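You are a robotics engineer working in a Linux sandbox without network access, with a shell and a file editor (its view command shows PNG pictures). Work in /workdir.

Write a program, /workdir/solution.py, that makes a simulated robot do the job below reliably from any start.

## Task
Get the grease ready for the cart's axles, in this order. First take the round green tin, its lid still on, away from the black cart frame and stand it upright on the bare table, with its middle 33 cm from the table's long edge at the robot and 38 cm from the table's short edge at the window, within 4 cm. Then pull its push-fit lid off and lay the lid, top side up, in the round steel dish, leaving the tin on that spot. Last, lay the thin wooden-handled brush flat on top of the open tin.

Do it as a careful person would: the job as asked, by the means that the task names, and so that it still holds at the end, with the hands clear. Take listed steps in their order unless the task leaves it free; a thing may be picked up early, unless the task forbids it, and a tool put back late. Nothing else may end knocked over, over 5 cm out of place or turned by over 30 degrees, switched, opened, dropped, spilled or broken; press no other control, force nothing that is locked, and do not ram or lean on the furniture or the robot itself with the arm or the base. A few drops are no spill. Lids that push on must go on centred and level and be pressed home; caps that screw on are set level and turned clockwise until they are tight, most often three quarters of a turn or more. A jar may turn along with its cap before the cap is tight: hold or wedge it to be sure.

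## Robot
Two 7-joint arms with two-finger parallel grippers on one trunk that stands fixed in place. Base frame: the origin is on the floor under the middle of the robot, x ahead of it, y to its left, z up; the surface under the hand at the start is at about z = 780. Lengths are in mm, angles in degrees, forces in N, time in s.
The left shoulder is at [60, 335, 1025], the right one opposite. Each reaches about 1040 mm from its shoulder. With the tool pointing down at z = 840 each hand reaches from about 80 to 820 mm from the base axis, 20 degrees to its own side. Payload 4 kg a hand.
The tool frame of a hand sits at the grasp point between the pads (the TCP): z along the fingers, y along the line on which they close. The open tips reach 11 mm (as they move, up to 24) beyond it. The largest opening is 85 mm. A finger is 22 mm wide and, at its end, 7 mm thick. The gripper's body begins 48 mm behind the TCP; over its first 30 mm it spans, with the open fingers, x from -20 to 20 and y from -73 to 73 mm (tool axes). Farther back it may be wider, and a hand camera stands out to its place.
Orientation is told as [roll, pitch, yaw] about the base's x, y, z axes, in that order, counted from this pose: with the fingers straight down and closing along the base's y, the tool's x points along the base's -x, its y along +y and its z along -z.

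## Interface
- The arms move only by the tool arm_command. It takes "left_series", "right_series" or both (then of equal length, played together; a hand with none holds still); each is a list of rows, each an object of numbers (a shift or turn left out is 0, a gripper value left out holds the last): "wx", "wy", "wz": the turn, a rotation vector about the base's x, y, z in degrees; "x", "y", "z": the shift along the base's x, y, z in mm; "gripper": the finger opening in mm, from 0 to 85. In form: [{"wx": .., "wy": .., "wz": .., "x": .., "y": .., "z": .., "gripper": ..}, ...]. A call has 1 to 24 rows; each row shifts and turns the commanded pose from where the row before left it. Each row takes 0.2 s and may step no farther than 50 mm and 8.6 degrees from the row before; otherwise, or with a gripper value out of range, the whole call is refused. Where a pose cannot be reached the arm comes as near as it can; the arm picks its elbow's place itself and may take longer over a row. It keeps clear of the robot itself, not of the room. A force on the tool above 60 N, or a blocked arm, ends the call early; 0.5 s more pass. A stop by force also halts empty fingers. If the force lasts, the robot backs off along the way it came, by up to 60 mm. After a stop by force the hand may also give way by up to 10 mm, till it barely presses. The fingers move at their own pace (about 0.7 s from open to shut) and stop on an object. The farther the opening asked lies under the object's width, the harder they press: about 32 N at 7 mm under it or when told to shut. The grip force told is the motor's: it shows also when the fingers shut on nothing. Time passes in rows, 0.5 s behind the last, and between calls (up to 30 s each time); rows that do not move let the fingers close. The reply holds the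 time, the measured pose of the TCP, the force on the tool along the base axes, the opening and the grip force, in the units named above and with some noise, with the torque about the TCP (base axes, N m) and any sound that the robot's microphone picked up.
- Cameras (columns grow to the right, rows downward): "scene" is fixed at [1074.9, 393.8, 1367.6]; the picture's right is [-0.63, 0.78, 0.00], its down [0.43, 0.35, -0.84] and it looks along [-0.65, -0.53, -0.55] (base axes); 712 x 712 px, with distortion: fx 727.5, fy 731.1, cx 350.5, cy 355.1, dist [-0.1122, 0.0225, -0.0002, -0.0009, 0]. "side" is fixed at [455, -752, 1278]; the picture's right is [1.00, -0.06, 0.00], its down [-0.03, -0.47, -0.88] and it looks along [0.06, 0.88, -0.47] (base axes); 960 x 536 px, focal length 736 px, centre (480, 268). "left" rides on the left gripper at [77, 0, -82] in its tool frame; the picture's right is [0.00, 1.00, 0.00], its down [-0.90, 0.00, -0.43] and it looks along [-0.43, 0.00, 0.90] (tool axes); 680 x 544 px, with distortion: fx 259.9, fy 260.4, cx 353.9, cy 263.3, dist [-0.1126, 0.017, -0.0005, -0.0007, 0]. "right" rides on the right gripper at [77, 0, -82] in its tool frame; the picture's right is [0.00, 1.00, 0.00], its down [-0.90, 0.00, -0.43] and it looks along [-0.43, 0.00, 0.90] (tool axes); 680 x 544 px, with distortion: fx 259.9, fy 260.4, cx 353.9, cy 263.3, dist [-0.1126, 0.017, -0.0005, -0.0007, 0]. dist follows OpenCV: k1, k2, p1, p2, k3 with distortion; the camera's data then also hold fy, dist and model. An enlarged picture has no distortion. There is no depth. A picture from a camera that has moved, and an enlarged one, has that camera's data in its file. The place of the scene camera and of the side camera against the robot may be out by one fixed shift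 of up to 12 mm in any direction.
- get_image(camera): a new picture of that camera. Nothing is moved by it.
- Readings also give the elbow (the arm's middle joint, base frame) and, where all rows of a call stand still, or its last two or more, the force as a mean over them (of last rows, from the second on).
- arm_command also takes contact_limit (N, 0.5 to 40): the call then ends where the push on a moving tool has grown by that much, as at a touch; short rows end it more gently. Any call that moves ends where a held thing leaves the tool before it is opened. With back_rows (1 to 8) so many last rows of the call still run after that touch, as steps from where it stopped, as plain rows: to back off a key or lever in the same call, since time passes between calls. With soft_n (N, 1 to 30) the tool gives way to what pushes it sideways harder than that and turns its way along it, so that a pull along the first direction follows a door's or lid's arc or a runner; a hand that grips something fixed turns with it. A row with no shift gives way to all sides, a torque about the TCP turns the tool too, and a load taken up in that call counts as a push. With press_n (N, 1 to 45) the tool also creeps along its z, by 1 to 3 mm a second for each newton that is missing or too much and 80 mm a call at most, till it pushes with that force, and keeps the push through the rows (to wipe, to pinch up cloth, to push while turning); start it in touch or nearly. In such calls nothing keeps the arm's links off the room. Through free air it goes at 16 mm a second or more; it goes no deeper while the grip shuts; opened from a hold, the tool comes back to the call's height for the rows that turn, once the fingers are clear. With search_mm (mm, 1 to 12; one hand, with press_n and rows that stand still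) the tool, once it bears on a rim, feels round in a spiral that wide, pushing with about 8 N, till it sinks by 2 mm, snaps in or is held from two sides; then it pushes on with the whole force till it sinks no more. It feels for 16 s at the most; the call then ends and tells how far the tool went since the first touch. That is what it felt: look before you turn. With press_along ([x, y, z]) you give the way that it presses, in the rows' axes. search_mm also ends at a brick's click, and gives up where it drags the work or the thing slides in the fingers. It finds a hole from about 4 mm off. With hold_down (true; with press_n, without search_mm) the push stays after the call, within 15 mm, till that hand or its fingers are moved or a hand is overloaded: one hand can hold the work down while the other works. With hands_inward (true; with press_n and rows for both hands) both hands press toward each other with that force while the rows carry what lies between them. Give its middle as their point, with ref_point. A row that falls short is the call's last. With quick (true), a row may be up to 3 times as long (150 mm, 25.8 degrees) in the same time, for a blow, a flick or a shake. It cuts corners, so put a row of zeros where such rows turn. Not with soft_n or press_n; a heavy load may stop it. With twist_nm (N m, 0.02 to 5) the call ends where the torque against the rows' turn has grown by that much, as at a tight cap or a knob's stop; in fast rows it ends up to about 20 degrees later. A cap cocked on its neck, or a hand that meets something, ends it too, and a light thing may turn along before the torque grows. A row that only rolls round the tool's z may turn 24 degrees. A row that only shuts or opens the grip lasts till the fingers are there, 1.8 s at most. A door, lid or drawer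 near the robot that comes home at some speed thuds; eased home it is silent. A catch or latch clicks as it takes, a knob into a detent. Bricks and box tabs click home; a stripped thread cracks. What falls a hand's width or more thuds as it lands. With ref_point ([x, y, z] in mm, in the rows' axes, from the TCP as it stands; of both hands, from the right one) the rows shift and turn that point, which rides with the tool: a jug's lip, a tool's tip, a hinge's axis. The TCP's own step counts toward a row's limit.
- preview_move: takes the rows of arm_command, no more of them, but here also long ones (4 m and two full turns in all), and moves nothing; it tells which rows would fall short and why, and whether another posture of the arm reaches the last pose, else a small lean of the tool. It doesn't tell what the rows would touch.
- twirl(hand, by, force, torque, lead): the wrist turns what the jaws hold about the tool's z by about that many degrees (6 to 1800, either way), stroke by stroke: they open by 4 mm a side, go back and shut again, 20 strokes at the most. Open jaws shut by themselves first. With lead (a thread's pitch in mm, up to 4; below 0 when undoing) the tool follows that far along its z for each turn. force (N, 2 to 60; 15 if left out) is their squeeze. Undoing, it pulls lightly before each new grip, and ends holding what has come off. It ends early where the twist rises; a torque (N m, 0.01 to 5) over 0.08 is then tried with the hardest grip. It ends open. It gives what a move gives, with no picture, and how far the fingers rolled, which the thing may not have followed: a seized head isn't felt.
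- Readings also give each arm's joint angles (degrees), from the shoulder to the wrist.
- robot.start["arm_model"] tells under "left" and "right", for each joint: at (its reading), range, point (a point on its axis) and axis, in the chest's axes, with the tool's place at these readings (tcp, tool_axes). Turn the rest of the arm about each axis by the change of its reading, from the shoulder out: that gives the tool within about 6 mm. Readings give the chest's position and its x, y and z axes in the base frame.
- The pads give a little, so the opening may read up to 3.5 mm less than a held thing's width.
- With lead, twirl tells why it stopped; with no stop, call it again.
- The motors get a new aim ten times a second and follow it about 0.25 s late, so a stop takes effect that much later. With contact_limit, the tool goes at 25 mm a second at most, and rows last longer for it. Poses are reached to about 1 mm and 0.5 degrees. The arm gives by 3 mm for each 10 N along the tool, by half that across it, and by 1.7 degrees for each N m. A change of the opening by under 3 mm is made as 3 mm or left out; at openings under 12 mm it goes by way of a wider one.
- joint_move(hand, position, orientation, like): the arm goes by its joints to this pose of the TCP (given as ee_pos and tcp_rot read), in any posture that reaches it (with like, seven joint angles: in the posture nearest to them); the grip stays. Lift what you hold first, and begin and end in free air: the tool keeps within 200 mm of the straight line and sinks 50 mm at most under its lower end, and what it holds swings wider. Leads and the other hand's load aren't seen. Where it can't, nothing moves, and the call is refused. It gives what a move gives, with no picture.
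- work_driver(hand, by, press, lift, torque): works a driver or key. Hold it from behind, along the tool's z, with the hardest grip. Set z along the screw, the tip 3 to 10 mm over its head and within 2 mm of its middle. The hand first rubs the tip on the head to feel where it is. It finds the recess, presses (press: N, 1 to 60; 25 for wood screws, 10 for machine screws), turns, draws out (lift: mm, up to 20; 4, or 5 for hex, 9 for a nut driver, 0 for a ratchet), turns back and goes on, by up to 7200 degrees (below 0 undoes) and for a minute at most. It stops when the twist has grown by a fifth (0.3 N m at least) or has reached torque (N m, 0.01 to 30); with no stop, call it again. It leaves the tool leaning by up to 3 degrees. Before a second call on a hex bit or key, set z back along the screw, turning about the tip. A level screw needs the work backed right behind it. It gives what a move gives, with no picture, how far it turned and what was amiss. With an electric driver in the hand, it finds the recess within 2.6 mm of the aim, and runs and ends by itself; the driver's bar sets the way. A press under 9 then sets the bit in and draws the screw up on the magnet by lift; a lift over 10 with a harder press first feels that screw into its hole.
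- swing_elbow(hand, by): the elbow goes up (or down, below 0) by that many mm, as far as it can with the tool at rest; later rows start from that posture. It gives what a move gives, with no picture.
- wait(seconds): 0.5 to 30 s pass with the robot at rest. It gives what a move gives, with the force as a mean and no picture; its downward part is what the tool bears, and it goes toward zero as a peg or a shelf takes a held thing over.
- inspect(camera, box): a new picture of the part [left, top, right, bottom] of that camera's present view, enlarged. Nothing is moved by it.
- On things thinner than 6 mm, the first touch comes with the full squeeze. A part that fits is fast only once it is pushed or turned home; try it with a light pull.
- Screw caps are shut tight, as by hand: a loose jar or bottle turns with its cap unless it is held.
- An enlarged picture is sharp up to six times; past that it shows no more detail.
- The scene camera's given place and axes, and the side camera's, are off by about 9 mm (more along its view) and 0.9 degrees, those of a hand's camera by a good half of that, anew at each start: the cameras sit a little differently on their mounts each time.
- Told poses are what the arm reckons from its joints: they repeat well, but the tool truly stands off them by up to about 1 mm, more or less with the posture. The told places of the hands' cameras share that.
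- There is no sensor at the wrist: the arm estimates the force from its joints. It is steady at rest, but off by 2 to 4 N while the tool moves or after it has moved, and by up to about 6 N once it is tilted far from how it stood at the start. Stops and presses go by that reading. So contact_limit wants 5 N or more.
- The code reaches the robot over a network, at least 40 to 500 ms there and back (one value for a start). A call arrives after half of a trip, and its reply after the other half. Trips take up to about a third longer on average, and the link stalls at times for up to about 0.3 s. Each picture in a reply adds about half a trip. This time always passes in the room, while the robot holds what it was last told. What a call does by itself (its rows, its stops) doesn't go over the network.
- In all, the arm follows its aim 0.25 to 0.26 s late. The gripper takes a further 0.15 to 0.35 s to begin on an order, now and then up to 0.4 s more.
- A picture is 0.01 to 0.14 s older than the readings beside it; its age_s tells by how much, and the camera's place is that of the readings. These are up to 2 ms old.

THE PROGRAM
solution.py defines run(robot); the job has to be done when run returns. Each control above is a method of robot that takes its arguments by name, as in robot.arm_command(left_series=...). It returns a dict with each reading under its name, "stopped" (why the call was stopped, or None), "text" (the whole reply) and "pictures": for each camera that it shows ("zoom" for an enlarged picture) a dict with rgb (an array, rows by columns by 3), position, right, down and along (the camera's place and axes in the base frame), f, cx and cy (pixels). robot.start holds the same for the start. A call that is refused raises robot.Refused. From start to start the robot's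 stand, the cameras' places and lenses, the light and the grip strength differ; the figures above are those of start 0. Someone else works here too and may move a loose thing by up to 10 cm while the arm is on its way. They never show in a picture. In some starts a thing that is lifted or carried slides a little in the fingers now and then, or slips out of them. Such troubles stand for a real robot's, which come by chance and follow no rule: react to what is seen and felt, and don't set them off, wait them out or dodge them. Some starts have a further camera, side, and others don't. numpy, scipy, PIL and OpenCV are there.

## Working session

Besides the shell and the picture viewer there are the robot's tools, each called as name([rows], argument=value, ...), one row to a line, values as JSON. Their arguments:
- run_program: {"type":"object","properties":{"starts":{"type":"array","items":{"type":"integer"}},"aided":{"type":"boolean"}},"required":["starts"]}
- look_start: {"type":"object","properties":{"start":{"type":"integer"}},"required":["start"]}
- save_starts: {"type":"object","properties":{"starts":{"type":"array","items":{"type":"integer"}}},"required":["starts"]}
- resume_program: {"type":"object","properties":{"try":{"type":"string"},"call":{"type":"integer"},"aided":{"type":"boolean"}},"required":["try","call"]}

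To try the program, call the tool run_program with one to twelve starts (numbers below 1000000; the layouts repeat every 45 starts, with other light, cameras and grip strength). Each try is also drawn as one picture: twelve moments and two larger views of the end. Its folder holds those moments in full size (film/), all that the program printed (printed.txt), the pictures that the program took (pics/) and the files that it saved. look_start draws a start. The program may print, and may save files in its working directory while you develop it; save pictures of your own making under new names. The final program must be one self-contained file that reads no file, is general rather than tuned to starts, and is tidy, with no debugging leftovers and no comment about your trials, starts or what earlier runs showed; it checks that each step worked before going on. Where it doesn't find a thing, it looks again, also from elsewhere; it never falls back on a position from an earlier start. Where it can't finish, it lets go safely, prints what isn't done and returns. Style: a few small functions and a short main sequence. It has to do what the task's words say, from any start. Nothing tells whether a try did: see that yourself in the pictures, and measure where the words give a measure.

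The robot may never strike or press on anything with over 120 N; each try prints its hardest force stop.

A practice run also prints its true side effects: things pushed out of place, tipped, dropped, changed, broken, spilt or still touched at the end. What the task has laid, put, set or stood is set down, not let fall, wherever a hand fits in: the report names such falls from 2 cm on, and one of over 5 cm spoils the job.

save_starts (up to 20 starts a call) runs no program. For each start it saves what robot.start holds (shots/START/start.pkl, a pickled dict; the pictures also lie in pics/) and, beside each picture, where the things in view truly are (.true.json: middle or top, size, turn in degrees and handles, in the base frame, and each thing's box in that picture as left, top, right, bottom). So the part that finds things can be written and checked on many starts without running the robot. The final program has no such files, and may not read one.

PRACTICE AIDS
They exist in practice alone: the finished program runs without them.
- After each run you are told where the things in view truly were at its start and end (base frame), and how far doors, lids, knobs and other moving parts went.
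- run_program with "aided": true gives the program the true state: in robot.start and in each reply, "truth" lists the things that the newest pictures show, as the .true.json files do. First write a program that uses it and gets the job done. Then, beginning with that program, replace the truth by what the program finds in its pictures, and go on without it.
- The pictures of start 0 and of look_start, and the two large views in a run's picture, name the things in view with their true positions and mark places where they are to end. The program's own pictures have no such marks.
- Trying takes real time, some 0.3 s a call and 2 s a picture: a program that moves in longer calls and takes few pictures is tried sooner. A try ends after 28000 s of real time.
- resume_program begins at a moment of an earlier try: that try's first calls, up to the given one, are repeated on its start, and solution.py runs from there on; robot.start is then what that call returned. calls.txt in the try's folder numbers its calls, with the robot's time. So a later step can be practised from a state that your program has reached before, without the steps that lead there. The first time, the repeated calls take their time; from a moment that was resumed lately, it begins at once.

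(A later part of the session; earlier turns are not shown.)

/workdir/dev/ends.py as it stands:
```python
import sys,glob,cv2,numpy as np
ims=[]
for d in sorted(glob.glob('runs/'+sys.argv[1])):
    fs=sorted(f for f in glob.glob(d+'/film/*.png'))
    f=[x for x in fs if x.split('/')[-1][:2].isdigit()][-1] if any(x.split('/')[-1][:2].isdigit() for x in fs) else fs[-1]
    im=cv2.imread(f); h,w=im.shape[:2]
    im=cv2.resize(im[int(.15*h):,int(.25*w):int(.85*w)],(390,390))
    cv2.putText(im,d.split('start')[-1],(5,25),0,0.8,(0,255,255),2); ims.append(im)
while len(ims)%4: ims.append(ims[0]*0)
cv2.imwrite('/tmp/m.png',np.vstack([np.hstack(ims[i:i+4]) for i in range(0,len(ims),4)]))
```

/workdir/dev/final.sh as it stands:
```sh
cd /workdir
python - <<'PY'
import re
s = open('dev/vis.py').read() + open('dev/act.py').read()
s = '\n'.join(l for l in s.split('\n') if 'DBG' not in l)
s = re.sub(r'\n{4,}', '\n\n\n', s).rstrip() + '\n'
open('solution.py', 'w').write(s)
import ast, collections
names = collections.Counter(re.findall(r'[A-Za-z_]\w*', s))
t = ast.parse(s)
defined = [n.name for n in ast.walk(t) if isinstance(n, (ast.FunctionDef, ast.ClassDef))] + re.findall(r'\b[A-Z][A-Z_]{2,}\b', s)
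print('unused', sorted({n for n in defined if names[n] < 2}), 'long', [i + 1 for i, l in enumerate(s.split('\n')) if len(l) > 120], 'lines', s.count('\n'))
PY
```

View /tmp/m2.png

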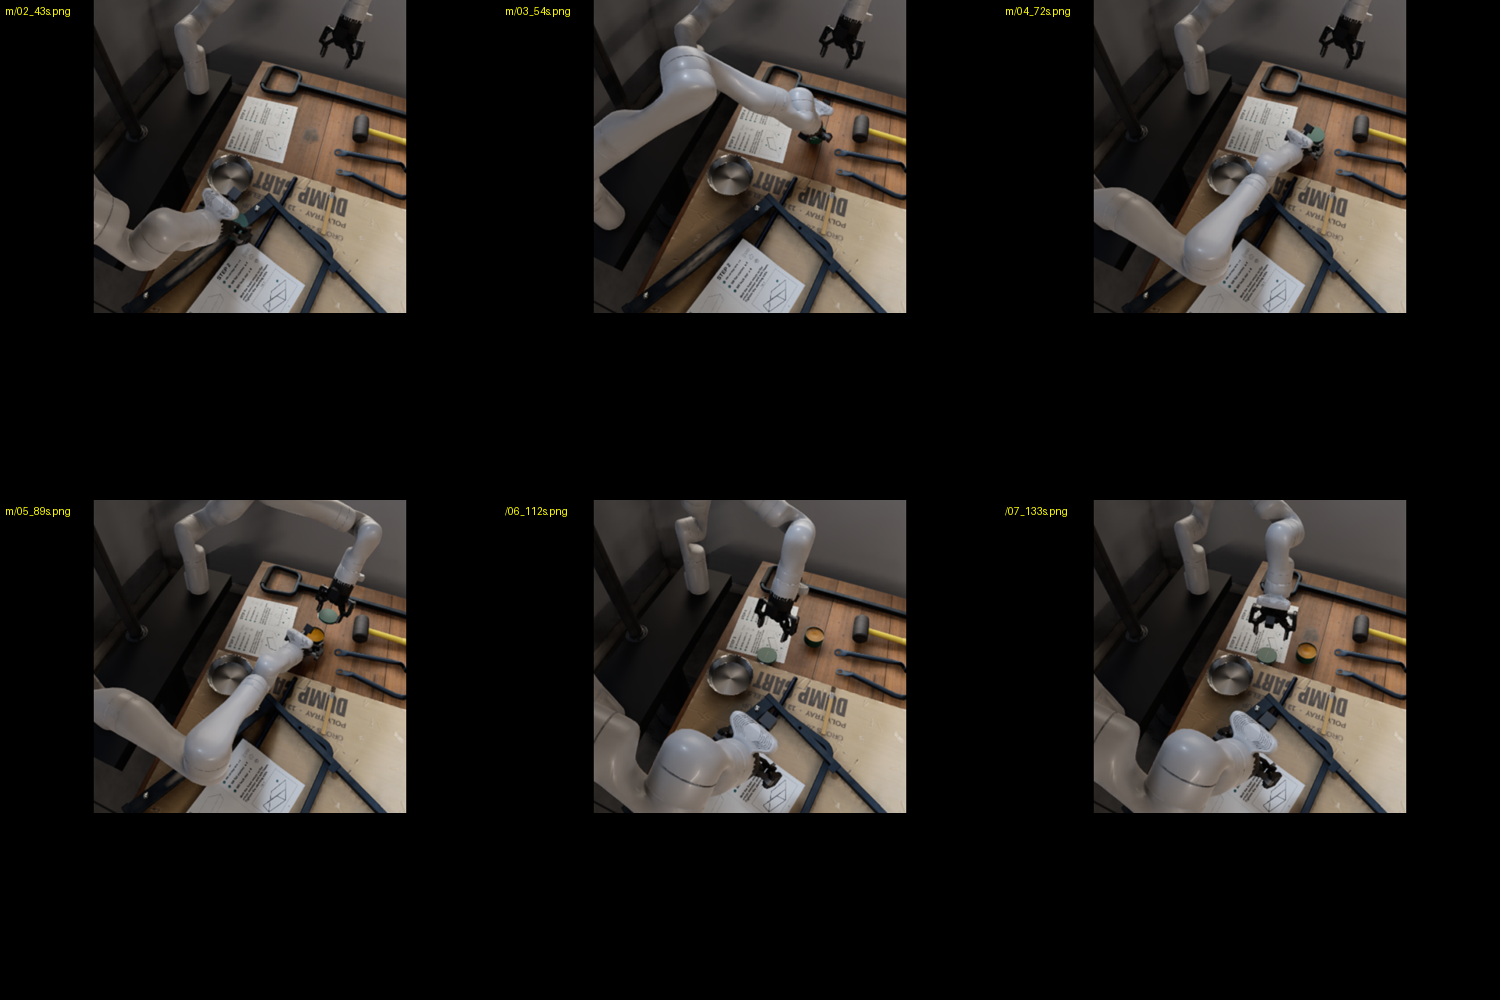

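```bash
cd /workdir && sh dev/final.sh && cp solution.py dev/final_v5.py && diff dev/final_v4.py solution.py
```

```text
unused ['BORDER_CONSTANT', 'BORDER_REPLICATE', 'INTER_LINEAR', 'MORPH_CLOSE', 'TCP', 'TM_CCOEFF_NORMED', 'run'] long [] lines 881
730c730
<     """Picks up the loose lid, with the fingers to either side of the line to the tin or dish next to it."""
---
>     """Picks up the loose lid. The fingers close along the carton's edge, or across the line to a tin or dish nearby."""
732c732,733
<     grasp = lid_grasp(top, (np.degrees(np.arctan2(y, x)) - 250) % 180 + 250, 15)
---
>     azimuth = 270 if np.hypot(x, y) > 125 else (np.degrees(np.arctan2(y, x)) - 250) % 180 + 250
>     grasp = lid_grasp(top, azimuth, 15)
```

run_program(starts=[522225,700001,711113,722227,733339,744452,755566,766678,777791,788903,800015,811128])

```text
start 522225: the program ran to its end; ended at 184 s after 101 calls; force stops 0; side effects: none; picture: runs/035_start522225/film.png
truly, at the start (base frame, mm): grease tin middle [523.0, -289.0, 844.0], turned 90.0 degrees; assembly table right end top [660.0, 140.0, 780.0], turned 90.0 degrees; grease brush middle [770.0, -119.0, 792.0], turned 90.0 degrees; grease tin lid middle [523.0, -289.0, 859.0], turned 90.0 degrees; lock nut middle [563.0, -218.0, 849.0], turned 90.0 degrees; wheel fitting sheet middle [465.0, 135.0, 780.0], its own corners [[583.0, 1.0, 780.0], [563.0, 284.0, 780.0], [347.0, 269.0, 780.0], [367.0, -14.0, 780.0]], 100% lying open; steel parts dish middle [440.0, -130.0, 809.0], turned 90.0 degrees; lock nut middle [383.0, -542.0, 849.0], turned 90.0 degrees; instruction leaflet middle [616.0, -468.0, 797.0], its own corners [[681.0, -634.0, 790.0], [757.0, -361.0, 788.0], [551.0,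 -302.0, 806.0], [475.0, -576.0, 801.0]], 100% lying open; rear axle assembly middle [668.0, -471.0, 798.0], turned 80.0 degrees
truly, at the end (base frame, mm): grease tin middle [662.0, 142.0, 798.0], turned 84.0 degrees; assembly table right end top [660.0, 140.0, 780.0], turned 90.0 degrees; grease brush middle [663.0, 141.0, 819.0], turned 110.0 degrees; lock nut middle [563.0, -218.0, 849.0], turned 90.0 degrees; tow handle middle [812.0, 400.0, 793.0], turned 90.0 degrees; instruction leaflet middle [616.0, -468.0, 797.0], its own corners [[681.0, -634.0, 790.0], [757.0, -361.0, 788.0], [551.0, -302.0, 806.0], [475.0, -576.0, 801.0]], 100% lying open; rear axle assembly middle [668.0, -471.0, 798.0], turned 80.0 degrees; grease tin lid middle [439.0, -132.0, 807.0], turned 85.0 degrees; steel parts dish middle [440.0, -130.0, 809.0], turned 90.0 degrees; lock nut middle [383.0, -542.0, 849.0], turned 90.0 degrees; wheel fitting sheet middle [465.0, 135.0, 780.0], its own corners [[583.0, 1.0, 780.0], [563.0, 284.0, 780.0], [347.0, 269.0, 780.0], [367.0, -14.0, 780.0]], 100% lying open; rubber mallet middle [950.0, 245.0, 809.0], turned -177.0 degrees; cart chassis middle [773.0, -549.0, 857.0], turned 90.0 degrees; flattened carton middle [718.0, -665.0, 784.0], turned 90.0 degrees; left rear strut middle [874.0, 119.0, 785.0], turned 123.0 degrees
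Trying again: the right arm stopped in row 5 (right hand): the held thing left the tool; the commanded pose is now the measured one

start 700001: the program ran to its end; ended at 184 s after 89 calls; force stops 0; side effects: none; picture: runs/035_start700001/film.png
truly, at the start (base frame, mm): grease tin middle [473.0, -240.0, 844.0], turned 90.0 degrees; assembly table right end top [610.0, 190.0, 780.0], turned 90.0 degrees; grease brush middle [720.0, -69.0, 792.0], turned 90.0 degrees; grease tin lid middle [473.0, -240.0, 859.0], turned 90.0 degrees; wheel fitting sheet middle [415.0, 185.0, 780.0], its own corners [[533.0, 51.0, 780.0], [513.0, 334.0, 780.0], [297.0, 319.0, 780.0], [317.0, 36.0, 780.0]], 100% lying open; lock nut middle [513.0, -168.0, 849.0], turned 90.0 degrees; steel parts dish middle [390.0, -80.0, 809.0], turned 90.0 degrees; tow handle middle [762.0, 450.0, 793.0], turned 90.0 degrees; rubber mallet middle [900.0, 295.0, 809.0], turned -177.0 degrees; left rear strut middle [824.0, 169.0, 785.0], turned 123.0 degrees; lock nut middle [333.0, -492.0, 849.0], turned 90.0 degrees; instruction leaflet middle [566.0, -418.0, 797.0], its own corners [[631.0, -584.0, 790.0], [707.0, -311.0, 788.0], [501.0, -253.0, 806.0], [425.0, -526.0, 801.0]], 100% lying open; right rear strut middle [845.0, 84.0, 785.0], turned -122.0 degrees; rear axle assembly middle [618.0, -421.0, 798.0], turned 80.0 degrees
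truly, at the end (base frame, mm): grease tin middle [610.0, 190.0, 798.0], turned 88.0 degrees; assembly table right end top [610.0, 190.0, 780.0], turned 90.0 degrees; grease brush middle [610.0, 190.0, 819.0], turned 110.0 degrees; instruction leaflet middle [566.0, -418.0, 797.0], its own corners [[631.0, -584.0, 790.0], [707.0, -311.0, 788.0], [501.0, -253.0, 806.0], [425.0, -526.0, 801.0]], 100% lying open; lock nut middle [513.0, -168.0, 849.0], turned 90.0 degrees; rear axle assembly middle [618.0, -421.0, 798.0], turned 80.0 degrees; tow handle middle [762.0, 450.0, 793.0], turned 90.0 degrees; rubber mallet middle [900.0, 295.0, 809.0], turned -177.0 degrees; lock nut middle [333.0, -492.0, 849.0], turned 90.0 degrees; cart chassis middle [723.0, -499.0, 857.0], turned 90.0 degrees; wheel fitting sheet middle [415.0, 185.0, 780.0], its own corners [[533.0, 51.0, 780.0], [513.0, 334.0, 780.0], [297.0, 319.0, 780.0], [317.0, 36.0, 780.0]], 100% lying open; grease tin lid middle [390.0, -82.0, 807.0], turned 86.0 degrees; steel parts dish middle [390.0, -80.0, 809.0], turned 90.0 degrees; left rear strut middle [824.0, 169.0, 785.0], turned 123.0 degrees; flattened carton middle [668.0, -615.0, 784.0], turned 90.0 degrees; right rear strut middle [845.0, 84.0, 785.0], turned -122.0 degrees
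truly, parts that move: tie bar turns from 0 (shut) to 30 (open) degrees: 0 at the start, 0 to 0 on the way, 0 at the end

start 711113: the program ran to its end; ended at 167 s after 79 calls; force stops 0; side effects: none; picture: runs/035_start711113/film.png
truly, at the start (base frame, mm): grease tin middle [572.0, -240.0, 844.0], turned 90.0 degrees; assembly table right end top [710.0, 190.0, 780.0], turned 90.0 degrees; grease brush middle [820.0, -70.0, 792.0], turned 90.0 degrees; grease tin lid middle [572.0, -240.0, 859.0], turned 90.0 degrees; wheel fitting sheet middle [515.0, 185.0, 780.0], its own corners [[633.0, 51.0, 780.0], [613.0, 334.0, 780.0], [397.0, 319.0, 780.0], [417.0, 36.0, 780.0]], 100% lying open; lock nut middle [612.0, -168.0, 849.0], turned 90.0 degrees; steel parts dish middle [490.0, -80.0, 809.0], turned 90.0 degrees; lock nut middle [433.0, -492.0, 849.0], turned 90.0 degrees
truly, at the end (base frame, mm): grease tin middle [711.0, 191.0, 798.0], turned 89.0 degrees; assembly table right end top [710.0, 190.0, 780.0], turned 90.0 degrees; grease brush middle [711.0, 192.0, 819.0], turned 110.0 degrees; lock nut middle [612.0, -168.0, 849.0], turned 90.0 degrees; instruction leaflet middle [666.0, -418.0, 797.0], its own corners [[730.0, -584.0, 790.0], [807.0, -311.0, 788.0], [601.0, -253.0, 806.0], [524.0, -526.0, 801.0]], 100% lying open; lock nut middle [433.0, -492.0, 849.0], turned 90.0 degrees; rear axle assembly middle [718.0, -422.0, 798.0], turned 80.0 degrees; tow handle middle [863.0, 450.0, 793.0], turned 90.0 degrees; wheel fitting sheet middle [515.0, 185.0, 780.0], its own corners [[633.0, 51.0, 780.0], [613.0, 334.0, 780.0], [397.0, 319.0, 780.0], [417.0, 36.0, 780.0]], 100% lying open; grease tin lid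 middle [489.0, -81.0, 807.0], turned 86.0 degrees; steel parts dish middle [490.0, -80.0, 809.0], turned 90.0 degrees; rubber mallet middle [1000.0, 295.0, 809.0], turned -177.0 degrees; cart chassis middle [823.0, -499.0, 857.0], turned 90.0 degrees; flattened carton middle [768.0, -615.0, 784.0], turned 90.0 degrees; left rear strut middle [924.0, 169.0, 785.0], turned 123.0 degrees

start 722227: the program ran to its end; ended at 185 s after 81 calls; force stops 0; side effects: none; picture: runs/035_start722227/film.png
truly, at the start (base frame, mm): grease tin middle [522.0, -190.0, 844.0], turned 90.0 degrees; assembly table right end top [660.0, 240.0, 780.0], turned 90.0 degrees; grease brush middle [770.0, -20.0, 792.0], turned 90.0 degrees; grease tin lid middle [522.0, -190.0, 859.0], turned 90.0 degrees; lock nut middle [562.0, -118.0, 849.0], turned 90.0 degrees; lock nut middle [383.0, -442.0, 849.0], turned 90.0 degrees; wheel fitting sheet middle [465.0, 235.0, 780.0], its own corners [[583.0, 101.0, 780.0], [563.0, 384.0, 780.0], [347.0, 369.0, 780.0], [367.0, 86.0, 780.0]], 100% lying open; steel parts dish middle [440.0, -30.0, 809.0], turned 90.0 degrees; instruction leaflet middle [616.0, -368.0, 797.0], its own corners [[680.0, -534.0, 790.0], [757.0, -261.0, 788.0], [551.0, -203.0, 806.0], [474.0, -476.0, 801.0]], 100% lying open; rear axle assembly middle [668.0, -372.0, 798.0], turned 80.0 degrees
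truly, at the end (base frame, mm): grease tin middle [661.0, 242.0, 798.0], turned 89.0 degrees; assembly table right end top [660.0, 240.0, 780.0], turned 90.0 degrees; grease brush middle [663.0, 239.0, 819.0], turned 110.0 degrees; instruction leaflet middle [616.0, -368.0, 797.0], its own corners [[680.0, -534.0, 790.0], [757.0, -261.0, 788.0], [551.0, -203.0, 806.0], [474.0, -476.0, 801.0]], 100% lying open; rear axle assembly middle [668.0, -372.0, 798.0], turned 80.0 degrees; lock nut middle [562.0, -118.0, 849.0], turned 90.0 degrees; tow handle middle [813.0, 500.0, 793.0], turned 90.0 degrees; wheel fitting sheet middle [465.0, 235.0, 780.0], its own corners [[583.0, 101.0, 780.0], [563.0, 384.0, 780.0], [347.0, 369.0, 780.0], [367.0, 86.0, 780.0]], 100% lying open; cart chassis middle [773.0, -449.0, 857.0], turned 90.0 degrees; rubber mallet middle [950.0, 345.0, 809.0], turned -177.0 degrees; flattened carton middle [718.0, -565.0, 784.0], turned 90.0 degrees; grease tin lid middle [440.0, -35.0, 807.0], turned 87.0 degrees; steel parts dish middle [440.0, -30.0, 809.0], turned 90.0 degrees; left rear strut middle [874.0, 219.0, 785.0], turned 123.0 degrees; right rear strut middle [895.0, 133.0, 785.0], turned -122.0 degrees

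start 733339: the program ran to its end; ended at 195 s after 85 calls; force stops 0; side effects: none; picture: runs/035_start733339/film.png
truly, at the start (base frame, mm): grease tin middle [522.0, -240.0, 844.0], turned 90.0 degrees; assembly table right end top [660.0, 190.0, 780.0], turned 90.0 degrees; grease brush middle [770.0, -70.0, 792.0], turned 90.0 degrees; grease tin lid middle [522.0, -240.0, 859.0], turned 90.0 degrees; wheel fitting sheet middle [465.0, 185.0, 780.0], its own corners [[583.0, 51.0, 780.0], [563.0, 334.0, 780.0], [347.0, 319.0, 780.0], [367.0, 36.0, 780.0]], 100% lying open; lock nut middle [562.0, -168.0, 849.0], turned 90.0 degrees; steel parts dish middle [440.0, -80.0, 809.0], turned 90.0 degrees; lock nut middle [383.0, -492.0, 849.0], turned 90.0 degrees; tow handle middle [813.0, 450.0, 793.0], turned 90.0 degrees; instruction leaflet middle [616.0, -418.0, 797.0], its own corners [[680.0, -584.0, 790.0], [757.0, -311.0, 788.0], [551.0, -253.0, 806.0], [474.0, -526.0, 801.0]], 100% lying open; rubber mallet middle [950.0, 295.0, 809.0], turned -177.0 degrees
truly, at the end (base frame, mm): grease tin middle [663.0, 187.0, 798.0], turned 89.0 degrees; assembly table right end top [660.0, 190.0, 780.0], turned 90.0 degrees; grease brush middle [661.0, 186.0, 819.0], turned 111.0 degrees; lock nut middle [562.0, -168.0, 849.0], turned 90.0 degrees; instruction leaflet middle [616.0, -418.0, 797.0], its own corners [[680.0, -584.0, 790.0], [757.0, -311.0, 788.0], [551.0, -253.0, 806.0], [474.0, -526.0, 801.0]], 100% lying open; rear axle assembly middle [668.0, -422.0, 798.0], turned 80.0 degrees; tow handle middle [813.0, 450.0, 793.0], turned 90.0 degrees; lock nut middle [383.0, -492.0, 849.0], turned 90.0 degrees; wheel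 fitting sheet middle [465.0, 185.0, 780.0], its own corners [[583.0, 51.0, 780.0], [563.0, 334.0, 780.0], [347.0, 319.0, 780.0], [367.0, 36.0, 780.0]], 100% lying open; grease tin lid middle [438.0, -82.0, 807.0], turned 86.0 degrees; steel parts dish middle [440.0, -80.0, 809.0], turned 90.0 degrees; rubber mallet middle [950.0, 295.0, 809.0], turned -177.0 degrees; cart chassis middle [773.0, -499.0, 857.0], turned 90.0 degrees; flattened carton middle [718.0, -615.0, 784.0], turned 90.0 degrees; left rear strut middle [874.0, 169.0, 785.0], turned 123.0 degrees

start 744452: the program ran to its end; ended at 159 s after 79 calls; force stops 0; side effects: none; picture: runs/035_start744452/film.png
truly, at the start (base frame, mm): grease tin middle [523.0, -189.0, 844.0], turned 90.0 degrees; assembly table right end top [660.0, 240.0, 780.0], turned 90.0 degrees; grease brush middle [770.0, -19.0, 792.0], turned 90.0 degrees; grease tin lid middle [523.0, -189.0, 859.0], turned 90.0 degrees; lock nut middle [562.0, -118.0, 849.0], turned 90.0 degrees; wheel fitting sheet middle [465.0, 235.0, 780.0], its own corners [[583.0, 101.0, 780.0], [563.0, 384.0, 780.0], [347.0, 369.0, 780.0], [367.0, 86.0, 780.0]], 100% lying open; steel parts dish middle [440.0, -30.0, 809.0], turned 90.0 degrees; lock nut middle [383.0, -442.0, 849.0], turned 90.0 degrees; instruction leaflet middle [616.0, -368.0, 797.0], its own corners [[681.0, -534.0, 790.0], [757.0, -261.0, 788.0], [551.0, -202.0, 806.0], [475.0, -476.0, 801.0]], 100% lying open; rear axle assembly middle [668.0, -371.0, 798.0], turned 80.0 degrees; tow handle middle [812.0, 500.0, 793.0], turned 90.0 degrees
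truly, at the end (base frame, mm): grease tin middle [662.0, 237.0, 798.0], turned 90.0 degrees; assembly table right end top [660.0, 240.0, 780.0], turned 90.0 degrees; grease brush middle [662.0, 238.0, 819.0], turned 111.0 degrees; instruction leaflet middle [616.0, -368.0, 797.0], its own corners [[681.0, -534.0, 790.0], [757.0, -261.0, 788.0], [551.0, -202.0, 806.0], [475.0, -476.0, 801.0]], 100% lying open; rear axle assembly middle [668.0, -371.0, 798.0], turned 80.0 degrees; lock nut middle [383.0, -442.0, 849.0], turned 90.0 degrees; lock nut middle [562.0, -118.0, 849.0], turned 90.0 degrees; tow handle middle [812.0, 500.0, 793.0], turned 90.0 degrees; wheel fitting sheet middle [465.0, 235.0, 780.0], its own corners [[583.0, 101.0, 780.0], [563.0, 384.0, 780.0], [347.0, 369.0, 780.0], [367.0, 86.0, 780.0]], 100% lying open; cart chassis middle [773.0, -449.0, 857.0], turned 90.0 degrees; rubber mallet middle [950.0, 345.0, 809.0], turned -177.0 degrees; flattened carton middle [718.0, -565.0, 784.0], turned 90.0 degrees; grease tin lid middle [438.0, -34.0, 807.0], turned 88.0 degrees; steel parts dish middle [440.0, -30.0, 809.0], turned 90.0 degrees; left rear strut middle [874.0, 219.0, 785.0], turned 123.0 degrees; right rear strut middle [894.0, 134.0, 785.0], turned -122.0 degrees

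start 755566: the program ran to its end; ended at 161 s after 79 calls; force stops 0; side effects: none; picture: runs/035_start755566/film.png
truly, at the start (base frame, mm): grease tin middle [473.0, -240.0, 844.0], turned 90.0 degrees; assembly table right end top [610.0, 190.0, 780.0], turned 90.0 degrees; grease brush middle [720.0, -69.0, 792.0], turned 90.0 degrees; grease tin lid middle [473.0, -240.0, 859.0], turned 90.0 degrees; lock nut middle [513.0, -168.0, 849.0], turned 90.0 degrees; wheel fitting sheet middle [415.0, 185.0, 780.0], its own corners [[533.0, 51.0, 780.0], [513.0, 334.0, 780.0], [297.0, 319.0, 780.0], [317.0, 36.0, 780.0]], 100% lying open; instruction leaflet middle [566.0, -418.0, 797.0], its own corners [[631.0, -584.0, 790.0], [707.0, -311.0, 788.0], [501.0, -253.0, 806.0], [425.0, -526.0, 801.0]], 100% lying open; steel parts dish middle [390.0, -80.0, 809.0], turned 90.0 degrees; rear axle assembly middle [618.0, -421.0, 798.0], turned 80.0 degrees; lock nut middle [333.0, -492.0, 849.0], turned 90.0 degrees; cart chassis middle [723.0, -499.0, 857.0], turned 90.0 degrees
truly, at the end (base frame, mm): grease tin middle [616.0, 188.0, 798.0], turned 89.0 degrees; assembly table right end top [610.0, 190.0, 780.0], turned 90.0 degrees; grease brush middle [616.0, 187.0, 819.0], turned 109.0 degrees; instruction leaflet middle [566.0, -418.0, 797.0], its own corners [[631.0, -584.0, 790.0], [707.0, -311.0, 788.0], [501.0, -253.0, 806.0], [425.0, -526.0, 801.0]], 100% lying open; lock nut middle [513.0, -168.0, 849.0], turned 90.0 degrees; rear axle assembly middle [618.0, -421.0, 798.0], turned 80.0 degrees; tow handle middle [762.0, 450.0, 793.0], turned 90.0 degrees; rubber mallet middle [900.0, 295.0, 809.0], turned -177.0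 degrees; lock nut middle [333.0, -492.0, 849.0], turned 90.0 degrees; cart chassis middle [723.0, -499.0, 857.0], turned 90.0 degrees; wheel fitting sheet middle [415.0, 185.0, 780.0], its own corners [[533.0, 51.0, 780.0], [513.0, 334.0, 780.0], [297.0, 319.0, 780.0], [317.0, 36.0, 780.0]], 100% lying open; grease tin lid middle [390.0, -81.0, 807.0], turned 88.0 degrees; steel parts dish middle [390.0, -80.0, 809.0], turned 90.0 degrees; left rear strut middle [824.0, 169.0, 785.0], turned 123.0 degrees; flattened carton middle [668.0, -615.0, 784.0], turned 90.0 degrees; right rear strut middle [845.0, 84.0, 785.0], turned -122.0 degrees
truly, parts that move: tie bar turns from 0 (shut) to 30 (open) degrees: 0 at the start, 0 to 0 on the way, 0 at the end

start 766678: the program ran to its end; ended at 174 s after 80 calls; force stops 0; side effects: none; picture: runs/035_start766678/film.png
truly, at the start (base frame, mm): grease tin middle [573.0, -239.0, 844.0], turned 90.0 degrees; assembly table right end top [710.0, 190.0, 780.0], turned 90.0 degrees; grease brush middle [820.0, -69.0, 792.0], turned 90.0 degrees; grease tin lid middle [573.0, -239.0, 859.0], turned 90.0 degrees; wheel fitting sheet middle [515.0, 185.0, 780.0], its own corners [[633.0, 51.0, 780.0], [613.0, 334.0, 780.0], [397.0, 319.0, 780.0], [417.0, 36.0, 780.0]], 100% lying open; lock nut middle [613.0, -168.0, 849.0], turned 90.0 degrees; lock nut middle [433.0, -492.0, 849.0], turned 90.0 degrees; steel parts dish middle [490.0, -80.0, 809.0], turned 90.0 degrees; instruction leaflet middle [666.0, -418.0, 797.0], its own corners [[731.0, -584.0, 790.0], [807.0, -311.0, 788.0], [601.0, -252.0, 806.0], [525.0, -526.0, 801.0]], 100% lying open; rear axle assembly middle [718.0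, -421.0, 798.0], turned 80.0 degrees; tow handle middle [862.0, 450.0, 793.0], turned 90.0 degrees
truly, at the end (base frame, mm): grease tin middle [710.0, 193.0, 798.0], turned 89.0 degrees; assembly table right end top [710.0, 190.0, 780.0], turned 90.0 degrees; grease brush middle [711.0, 195.0, 819.0], turned 111.0 degrees; lock nut middle [613.0, -168.0, 849.0], turned 90.0 degrees; instruction leaflet middle [666.0, -418.0, 797.0], its own corners [[731.0, -584.0, 790.0], [807.0, -311.0, 788.0], [601.0, -252.0, 806.0], [525.0, -526.0, 801.0]], 100% lying open; lock nut middle [433.0, -492.0, 849.0], turned 90.0 degrees; rear axle assembly middle [718.0, -421.0, 798.0], turned 80.0 degrees; tow handle middle [862.0, 450.0, 793.0], turned 90.0 degrees; wheel fitting sheet middle [515.0, 185.0, 780.0], its own corners [[633.0, 51.0, 780.0], [613.0, 334.0, 780.0], [397.0, 319.0, 780.0], [417.0, 36.0, 780.0]], 100% lying open; grease tin lid middle [491.0, -82.0, 807.0], turned 87.0 degrees; steel parts dish middle [490.0, -80.0, 809.0], turned 90.0 degrees; rubber mallet middle [1000.0, 295.0, 809.0], turned -177.0 degrees; cart chassis middle [823.0, -499.0, 857.0], turned 90.0 degrees; flattened carton middle [768.0, -615.0, 784.0], turned 90.0 degrees; left rear strut middle [924.0, 169.0, 785.0], turned 123.0 degrees

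start 777791: the program ran to its end; ended at 160 s after 83 calls; force stops 0; side effects: none; picture: runs/035_start777791/film.png
truly, at the start (base frame, mm): grease tin middle [473.0, -240.0, 844.0], turned 90.0 degrees; assembly table right end top [610.0, 190.0, 780.0], turned 90.0 degrees; grease brush middle [720.0, -69.0, 792.0], turned 90.0 degrees; grease tin lid middle [473.0, -240.0, 859.0], turned 90.0 degrees; lock nut middle [513.0, -168.0, 849.0], turned 90.0 degrees; wheel fitting sheet middle [415.0, 185.0, 780.0], its own corners [[533.0, 51.0, 780.0], [513.0, 334.0, 780.0], [297.0, 319.0, 780.0], [317.0, 36.0, 780.0]], 100% lying open; instruction leaflet middle [566.0, -418.0, 797.0], its own corners [[631.0, -584.0, 790.0], [707.0, -311.0, 788.0], [501.0, -253.0, 806.0], [425.0, -526.0, 801.0]], 100% lying open; lock nut middle [333.0, -492.0, 849.0], turned 90.0 degrees; steel parts dish middle [390.0, -80.0, 809.0], turned 90.0 degrees; rear axle assembly middle [618.0, -421.0, 798.0], turned 80.0 degrees; cart chassis middle [723.0, -499.0, 857.0], turned 90.0 degrees
truly, at the end (base frame, mm): grease tin middle [613.0, 192.0, 798.0], turned 87.0 degrees; assembly table right end top [610.0, 190.0, 780.0], turned 90.0 degrees; grease brush middle [612.0, 194.0, 819.0], turned 110.0 degrees; instruction leaflet middle [566.0, -418.0, 797.0], its own corners [[631.0, -584.0, 790.0], [707.0, -311.0, 788.0], [501.0, -253.0, 806.0], [425.0, -526.0, 801.0]], 100% lying open; lock nut middle [513.0, -168.0, 849.0], turned 90.0 degrees; rear axle assembly middle [618.0, -421.0, 798.0], turned 80.0 degrees; tow handle middle [762.0, 450.0, 793.0], turned 90.0 degrees; rubber mallet middle [900.0, 295.0, 809.0], turned -177.0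 degrees; lock nut middle [333.0, -492.0, 849.0], turned 90.0 degrees; cart chassis middle [723.0, -499.0, 857.0], turned 90.0 degrees; wheel fitting sheet middle [415.0, 185.0, 780.0], its own corners [[533.0, 51.0, 780.0], [513.0, 334.0, 780.0], [297.0, 319.0, 780.0], [317.0, 36.0, 780.0]], 100% lying open; grease tin lid middle [391.0, -83.0, 807.0], turned 91.0 degrees; steel parts dish middle [390.0, -80.0, 809.0], turned 90.0 degrees; left rear strut middle [824.0, 169.0, 785.0], turned 123.0 degrees; flattened carton middle [668.0, -615.0, 784.0], turned 90.0 degrees; lock nut middle [904.0, -597.0, 911.0], turned 90.0 degrees
truly, parts that move: tie bar turns from 0 (shut) to 30 (open) degrees: 0 at the start, 0 to 0 on the way, 0 at the end

start 788903: the program ran to its end; ended at 198 s after 103 calls; force stops 0; side effects: none; picture: runs/035_start788903/film.png
truly, at the start (base frame, mm): grease tin middle [573.0, -239.0, 844.0], turned 90.0 degrees; assembly table right end top [710.0, 190.0, 780.0], turned 90.0 degrees; grease brush middle [820.0, -69.0, 792.0], turned 90.0 degrees; grease tin lid middle [573.0, -239.0, 859.0], turned 90.0 degrees; wheel fitting sheet middle [515.0, 185.0, 780.0], its own corners [[633.0, 51.0, 780.0], [613.0, 334.0, 780.0], [397.0, 319.0, 780.0], [417.0, 36.0, 780.0]], 100% lying open; lock nut middle [613.0, -168.0, 849.0], turned 90.0 degrees; steel parts dish middle [490.0, -80.0, 809.0], turned 90.0 degrees; lock nut middle [433.0, -492.0, 849.0], turned 90.0 degrees
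truly, at the end (base frame, mm): grease tin middle [712.0, 189.0, 798.0], turned 89.0 degrees; assembly table right end top [710.0, 190.0, 780.0], turned 90.0 degrees; grease brush middle [712.0, 191.0, 819.0], turned 110.0 degrees; lock nut middle [613.0, -168.0, 849.0], turned 90.0 degrees; instruction leaflet middle [666.0, -418.0, 797.0], its own corners [[731.0, -584.0, 790.0], [807.0, -311.0, 788.0], [601.0, -252.0, 806.0], [525.0, -526.0, 801.0]], 100% lying open; rear axle assembly middle [718.0, -421.0, 798.0], turned 80.0 degrees; tow handle middle [862.0, 450.0, 793.0], turned 90.0 degrees; wheel fitting sheet middle [515.0, 185.0, 780.0], its own corners [[633.0, 51.0, 780.0], [613.0, 334.0, 780.0], [397.0, 319.0, 780.0], [417.0, 36.0, 780.0]], 100% lying open; grease tin lid middle [492.0, -80.0, 807.0], turned 112.0 degrees; steel parts dish middle [490.0, -80.0, 809.0], turned 90.0 degrees; rubber mallet middle [1000.0, 295.0, 809.0], turned -177.0 degrees; cart chassis middle [823.0, -499.0, 857.0], turned 90.0 degrees; flattened carton middle [768.0, -615.0, 784.0], turned 90.0 degrees; left rear strut middle [924.0, 169.0, 785.0], turned 123.0 degrees
Trying again: the left arm stopped in row 6 (left hand): the held thing left the tool; the commanded pose is now the measured one

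start 800015: the program ran to its end; ended at 185 s after 93 calls; force stops 0; side effects: none; picture: runs/035_start800015/film.png
truly, at the start (base frame, mm): grease tin middle [523.0, -289.0, 844.0], turned 90.0 degrees; assembly table right end top [660.0, 140.0, 780.0], turned 90.0 degrees; grease brush middle [770.0, -119.0, 792.0], turned 90.0 degrees; grease tin lid middle [523.0, -289.0, 859.0], turned 90.0 degrees; lock nut middle [563.0, -218.0, 849.0], turned 90.0 degrees; steel parts dish middle [440.0, -130.0, 809.0], turned 90.0 degrees; lock nut middle [383.0, -542.0, 849.0], turned 90.0 degrees; instruction leaflet middle [616.0, -468.0, 797.0], its own corners [[681.0, -634.0, 790.0], [757.0, -361.0, 788.0], [551.0, -302.0, 806.0], [475.0, -576.0, 801.0]], 100% lying open; wheel fitting sheet middle [465.0, 135.0, 780.0], its own corners [[583.0, 1.0, 780.0], [563.0, 284.0, 780.0], [347.0, 269.0, 780.0], [367.0, -14.0, 780.0]], 100% lying open; rear axle assembly middle [668.0, -471.0, 798.0], turned 80.0 degrees
truly, at the end (base frame, mm): grease tin middle [658.0, 140.0, 798.0], turned 91.0 degrees; assembly table right end top [660.0, 140.0, 780.0], turned 90.0 degrees; grease brush middle [658.0, 141.0, 819.0], turned 110.0 degrees; lock nut middle [563.0, -218.0, 849.0], turned 90.0 degrees; tow handle middle [812.0, 400.0, 793.0], turned 90.0 degrees; instruction leaflet middle [616.0, -468.0, 797.0], its own corners [[681.0, -634.0, 790.0], [757.0, -361.0, 788.0], [551.0, -302.0, 806.0], [475.0, -576.0, 801.0]], 100% lying open; rear axle assembly middle [668.0, -471.0, 798.0], turned 80.0 degrees; grease tin lid middle [440.0, -137.0, 807.0], turned 87.0 degrees; steel parts dish middle [440.0, -130.0, 809.0], turned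 90.0 degrees; lock nut middle [383.0, -542.0, 849.0], turned 90.0 degrees; wheel fitting sheet middle [465.0, 135.0, 780.0], its own corners [[583.0, 1.0, 780.0], [563.0, 284.0, 780.0], [347.0, 269.0, 780.0], [367.0, -14.0, 780.0]], 100% lying open; rubber mallet middle [950.0, 245.0, 809.0], turned -177.0 degrees; cart chassis middle [773.0, -549.0, 857.0], turned 90.0 degrees; flattened carton middle [718.0, -665.0, 784.0], turned 90.0 degrees; left rear strut middle [874.0, 119.0, 785.0], turned 123.0 degrees

start 811128: the program ran to its end; ended at 155 s after 80 calls; force stops 0; side effects: none; picture: runs/035_start811128/film.png
truly, at the start (base frame, mm): grease tin middle [572.0, -240.0, 844.0], turned 90.0 degrees; assembly table right end top [710.0, 190.0, 780.0], turned 90.0 degrees; grease brush middle [820.0, -70.0, 792.0], turned 90.0 degrees; wheel fitting sheet middle [515.0, 185.0, 780.0], its own corners [[633.0, 51.0, 780.0], [613.0, 334.0, 780.0], [397.0, 319.0, 780.0], [417.0, 36.0, 780.0]], 100% lying open; grease tin lid middle [572.0, -240.0, 859.0], turned 90.0 degrees; lock nut middle [612.0, -168.0, 849.0], turned 90.0 degrees; steel parts dish middle [490.0, -80.0, 809.0], turned 90.0 degrees; lock nut middle [433.0, -492.0, 849.0], turned 90.0 degrees
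truly, at the end (base frame, mm): grease tin middle [707.0, 193.0, 798.0], turned 90.0 degrees; assembly table right end top [710.0, 190.0, 780.0], turned 90.0 degrees; grease brush middle [707.0, 194.0, 819.0], turned 111.0 degrees; lock nut middle [612.0, -168.0, 849.0], turned 90.0 degrees; instruction leaflet middle [666.0, -418.0, 797.0], its own corners [[730.0, -584.0, 790.0], [807.0, -311.0, 788.0], [601.0, -253.0, 806.0], [524.0, -526.0, 801.0]], 100% lying open; lock nut middle [433.0, -492.0, 849.0], turned 90.0 degrees; rear axle assembly middle [718.0, -422.0, 798.0], turned 80.0 degrees; tow handle middle [863.0, 450.0, 793.0], turned 90.0 degrees; wheel fitting sheet middle [515.0, 185.0, 780.0], its own corners [[633.0, 51.0, 780.0], [613.0, 334.0, 780.0], [397.0, 319.0, 780.0], [417.0, 36.0, 780.0]], 100% lying open; grease tin lid middle [490.0, -83.0, 807.0], turned 87.0 degrees; steel parts dish middle [490.0, -80.0, 809.0], turned 90.0 degrees; rubber mallet middle [1000.0, 295.0, 809.0], turned -177.0 degrees; cart chassis middle [823.0, -499.0, 857.0], turned 90.0 degrees; flattened carton middle [768.0, -615.0, 784.0], turned 90.0 degrees; left rear strut middle [924.0, 169.0, 785.0], turned 123.0 degrees
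```

```bash
cd /workdir && python3 dev/ends.py '035_*'; cmp solution.py dev/final_v5.py && cmp solution.py runs/035_start811128/solution.py && echo same; grep -n '#' solution.py
```

```text
same
18:# Where the gripper begins in its camera's view: tangents to the side, and tangents downward.
48:# ---------------------------------------------------------------- pictures
153:# ---------------------------------------------------------------- how a camera sits on its mount
210:# ---------------------------------------------------------------- finding things
368:# ---------------------------------------------------------------- the hands
504:# ---------------------------------------------------------------- looking round
563:# ---------------------------------------------------------------- the tin
677:# ---------------------------------------------------------------- the lid
780:# ---------------------------------------------------------------- the brush
845:# ---------------------------------------------------------------- the job
```

View /tmp/m.png

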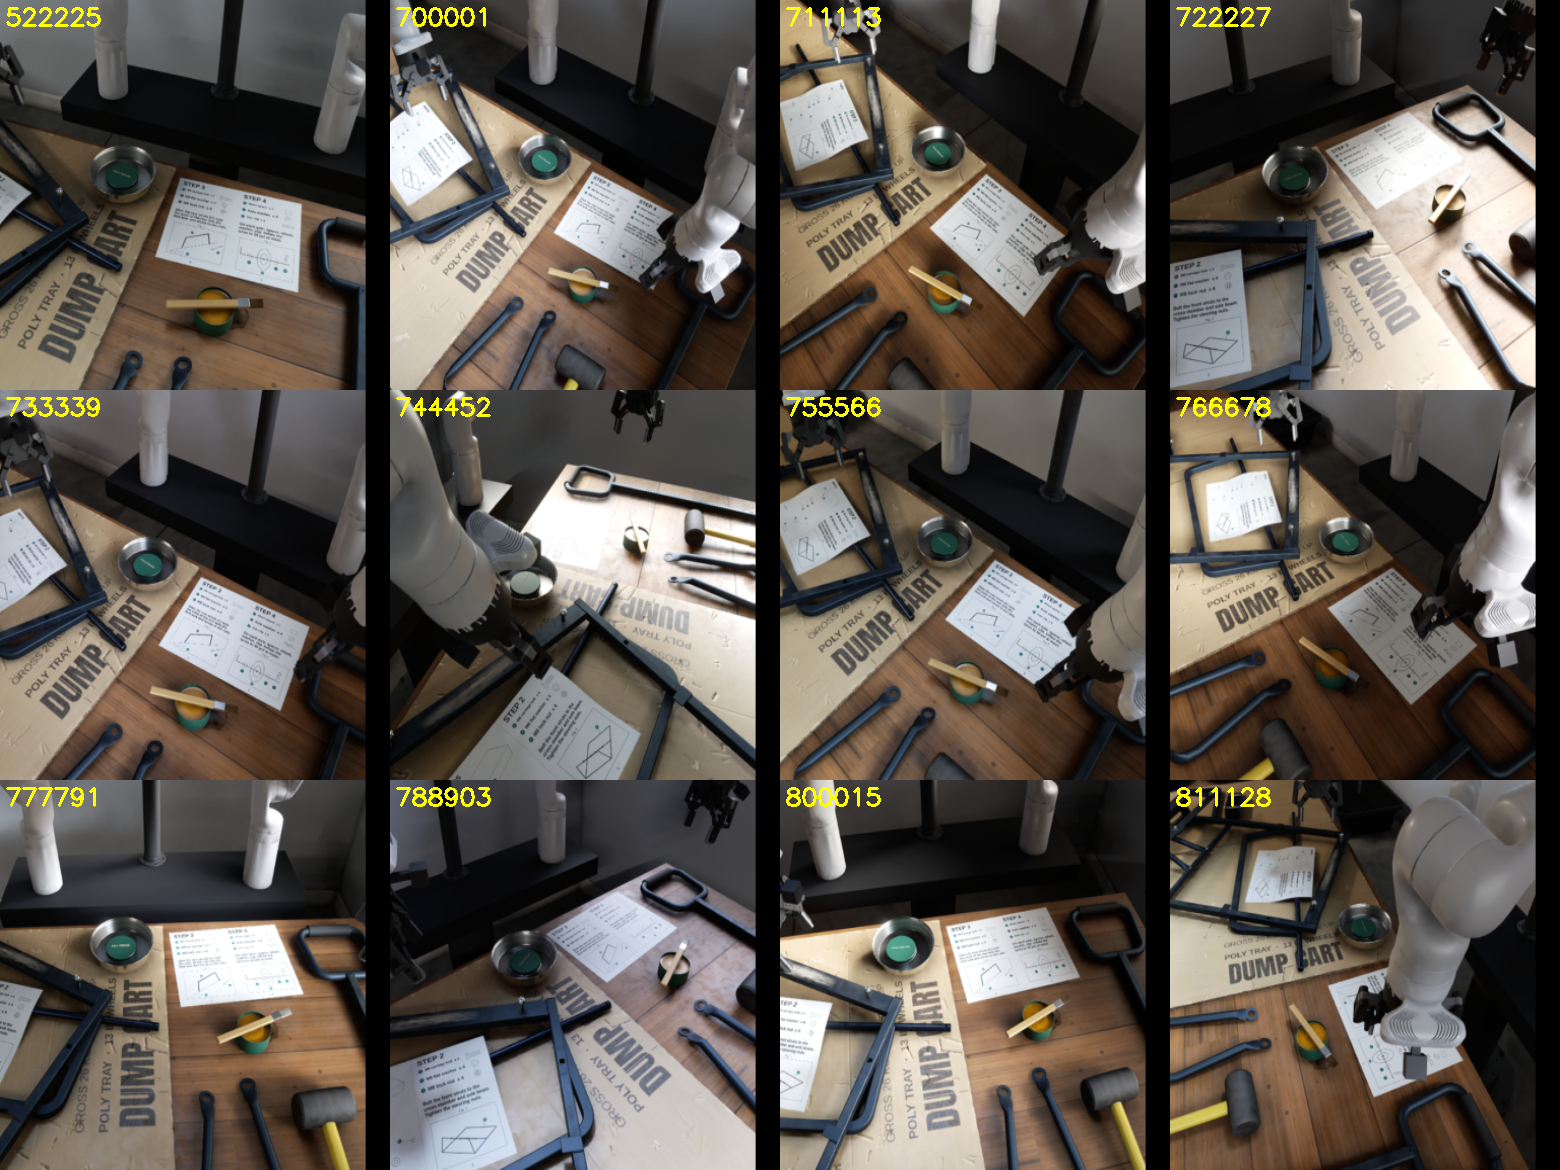

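View /workdir/runs/035_start788903/film.png

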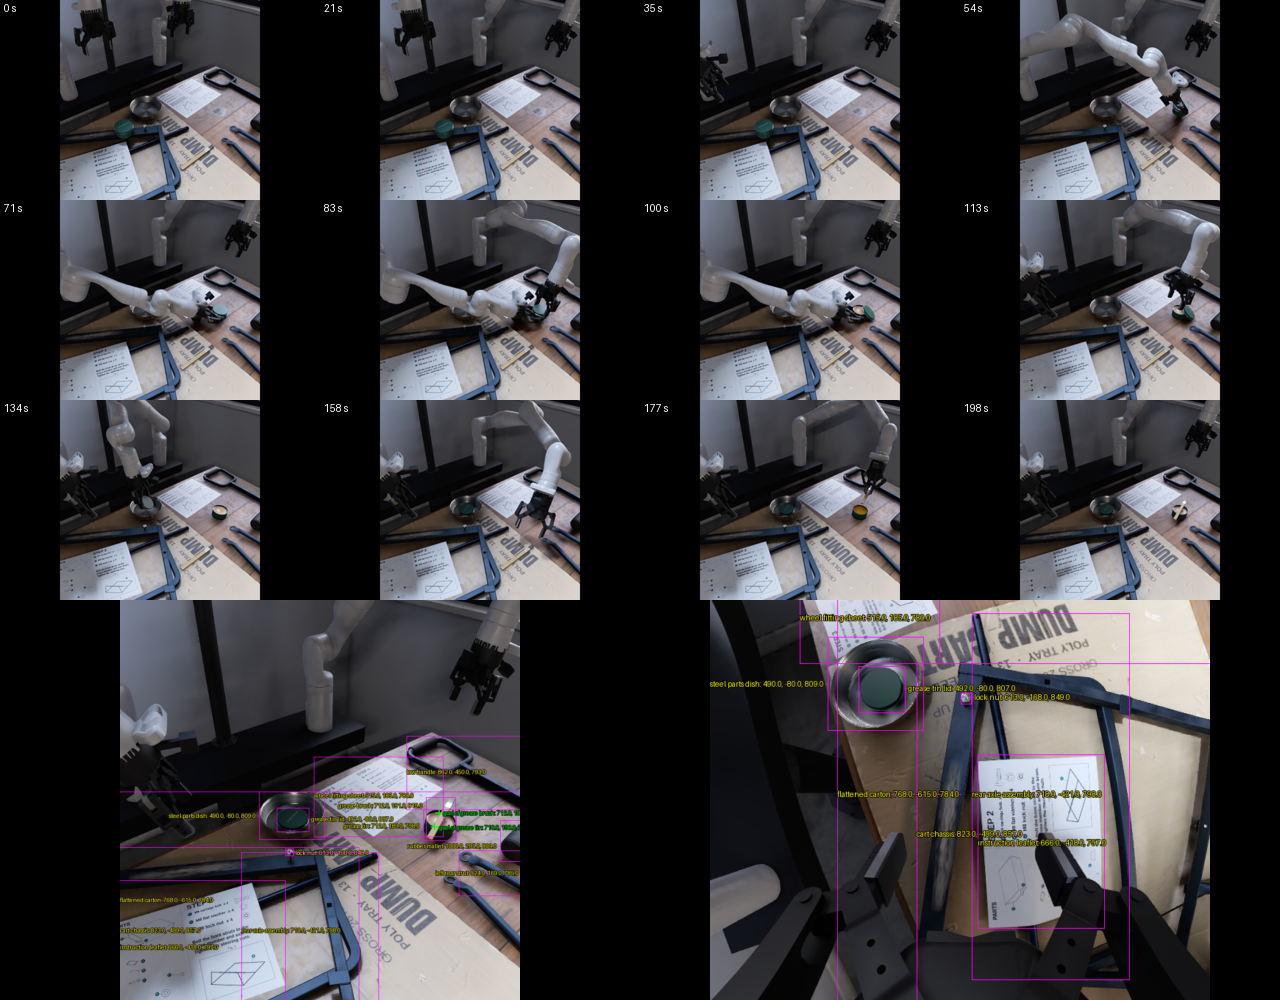

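View /workdir/runs/035_start522225/film.png

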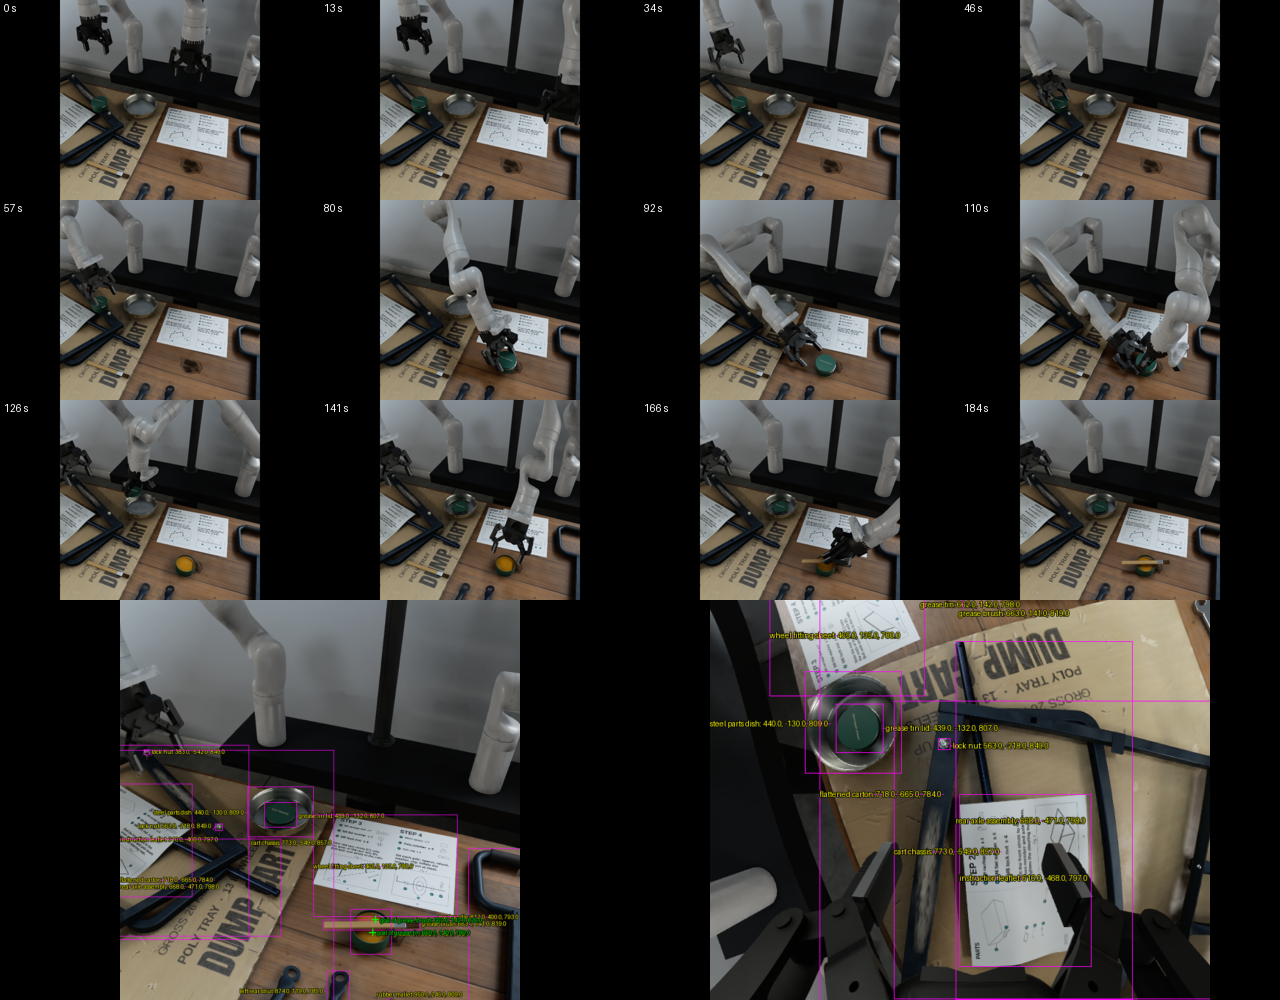

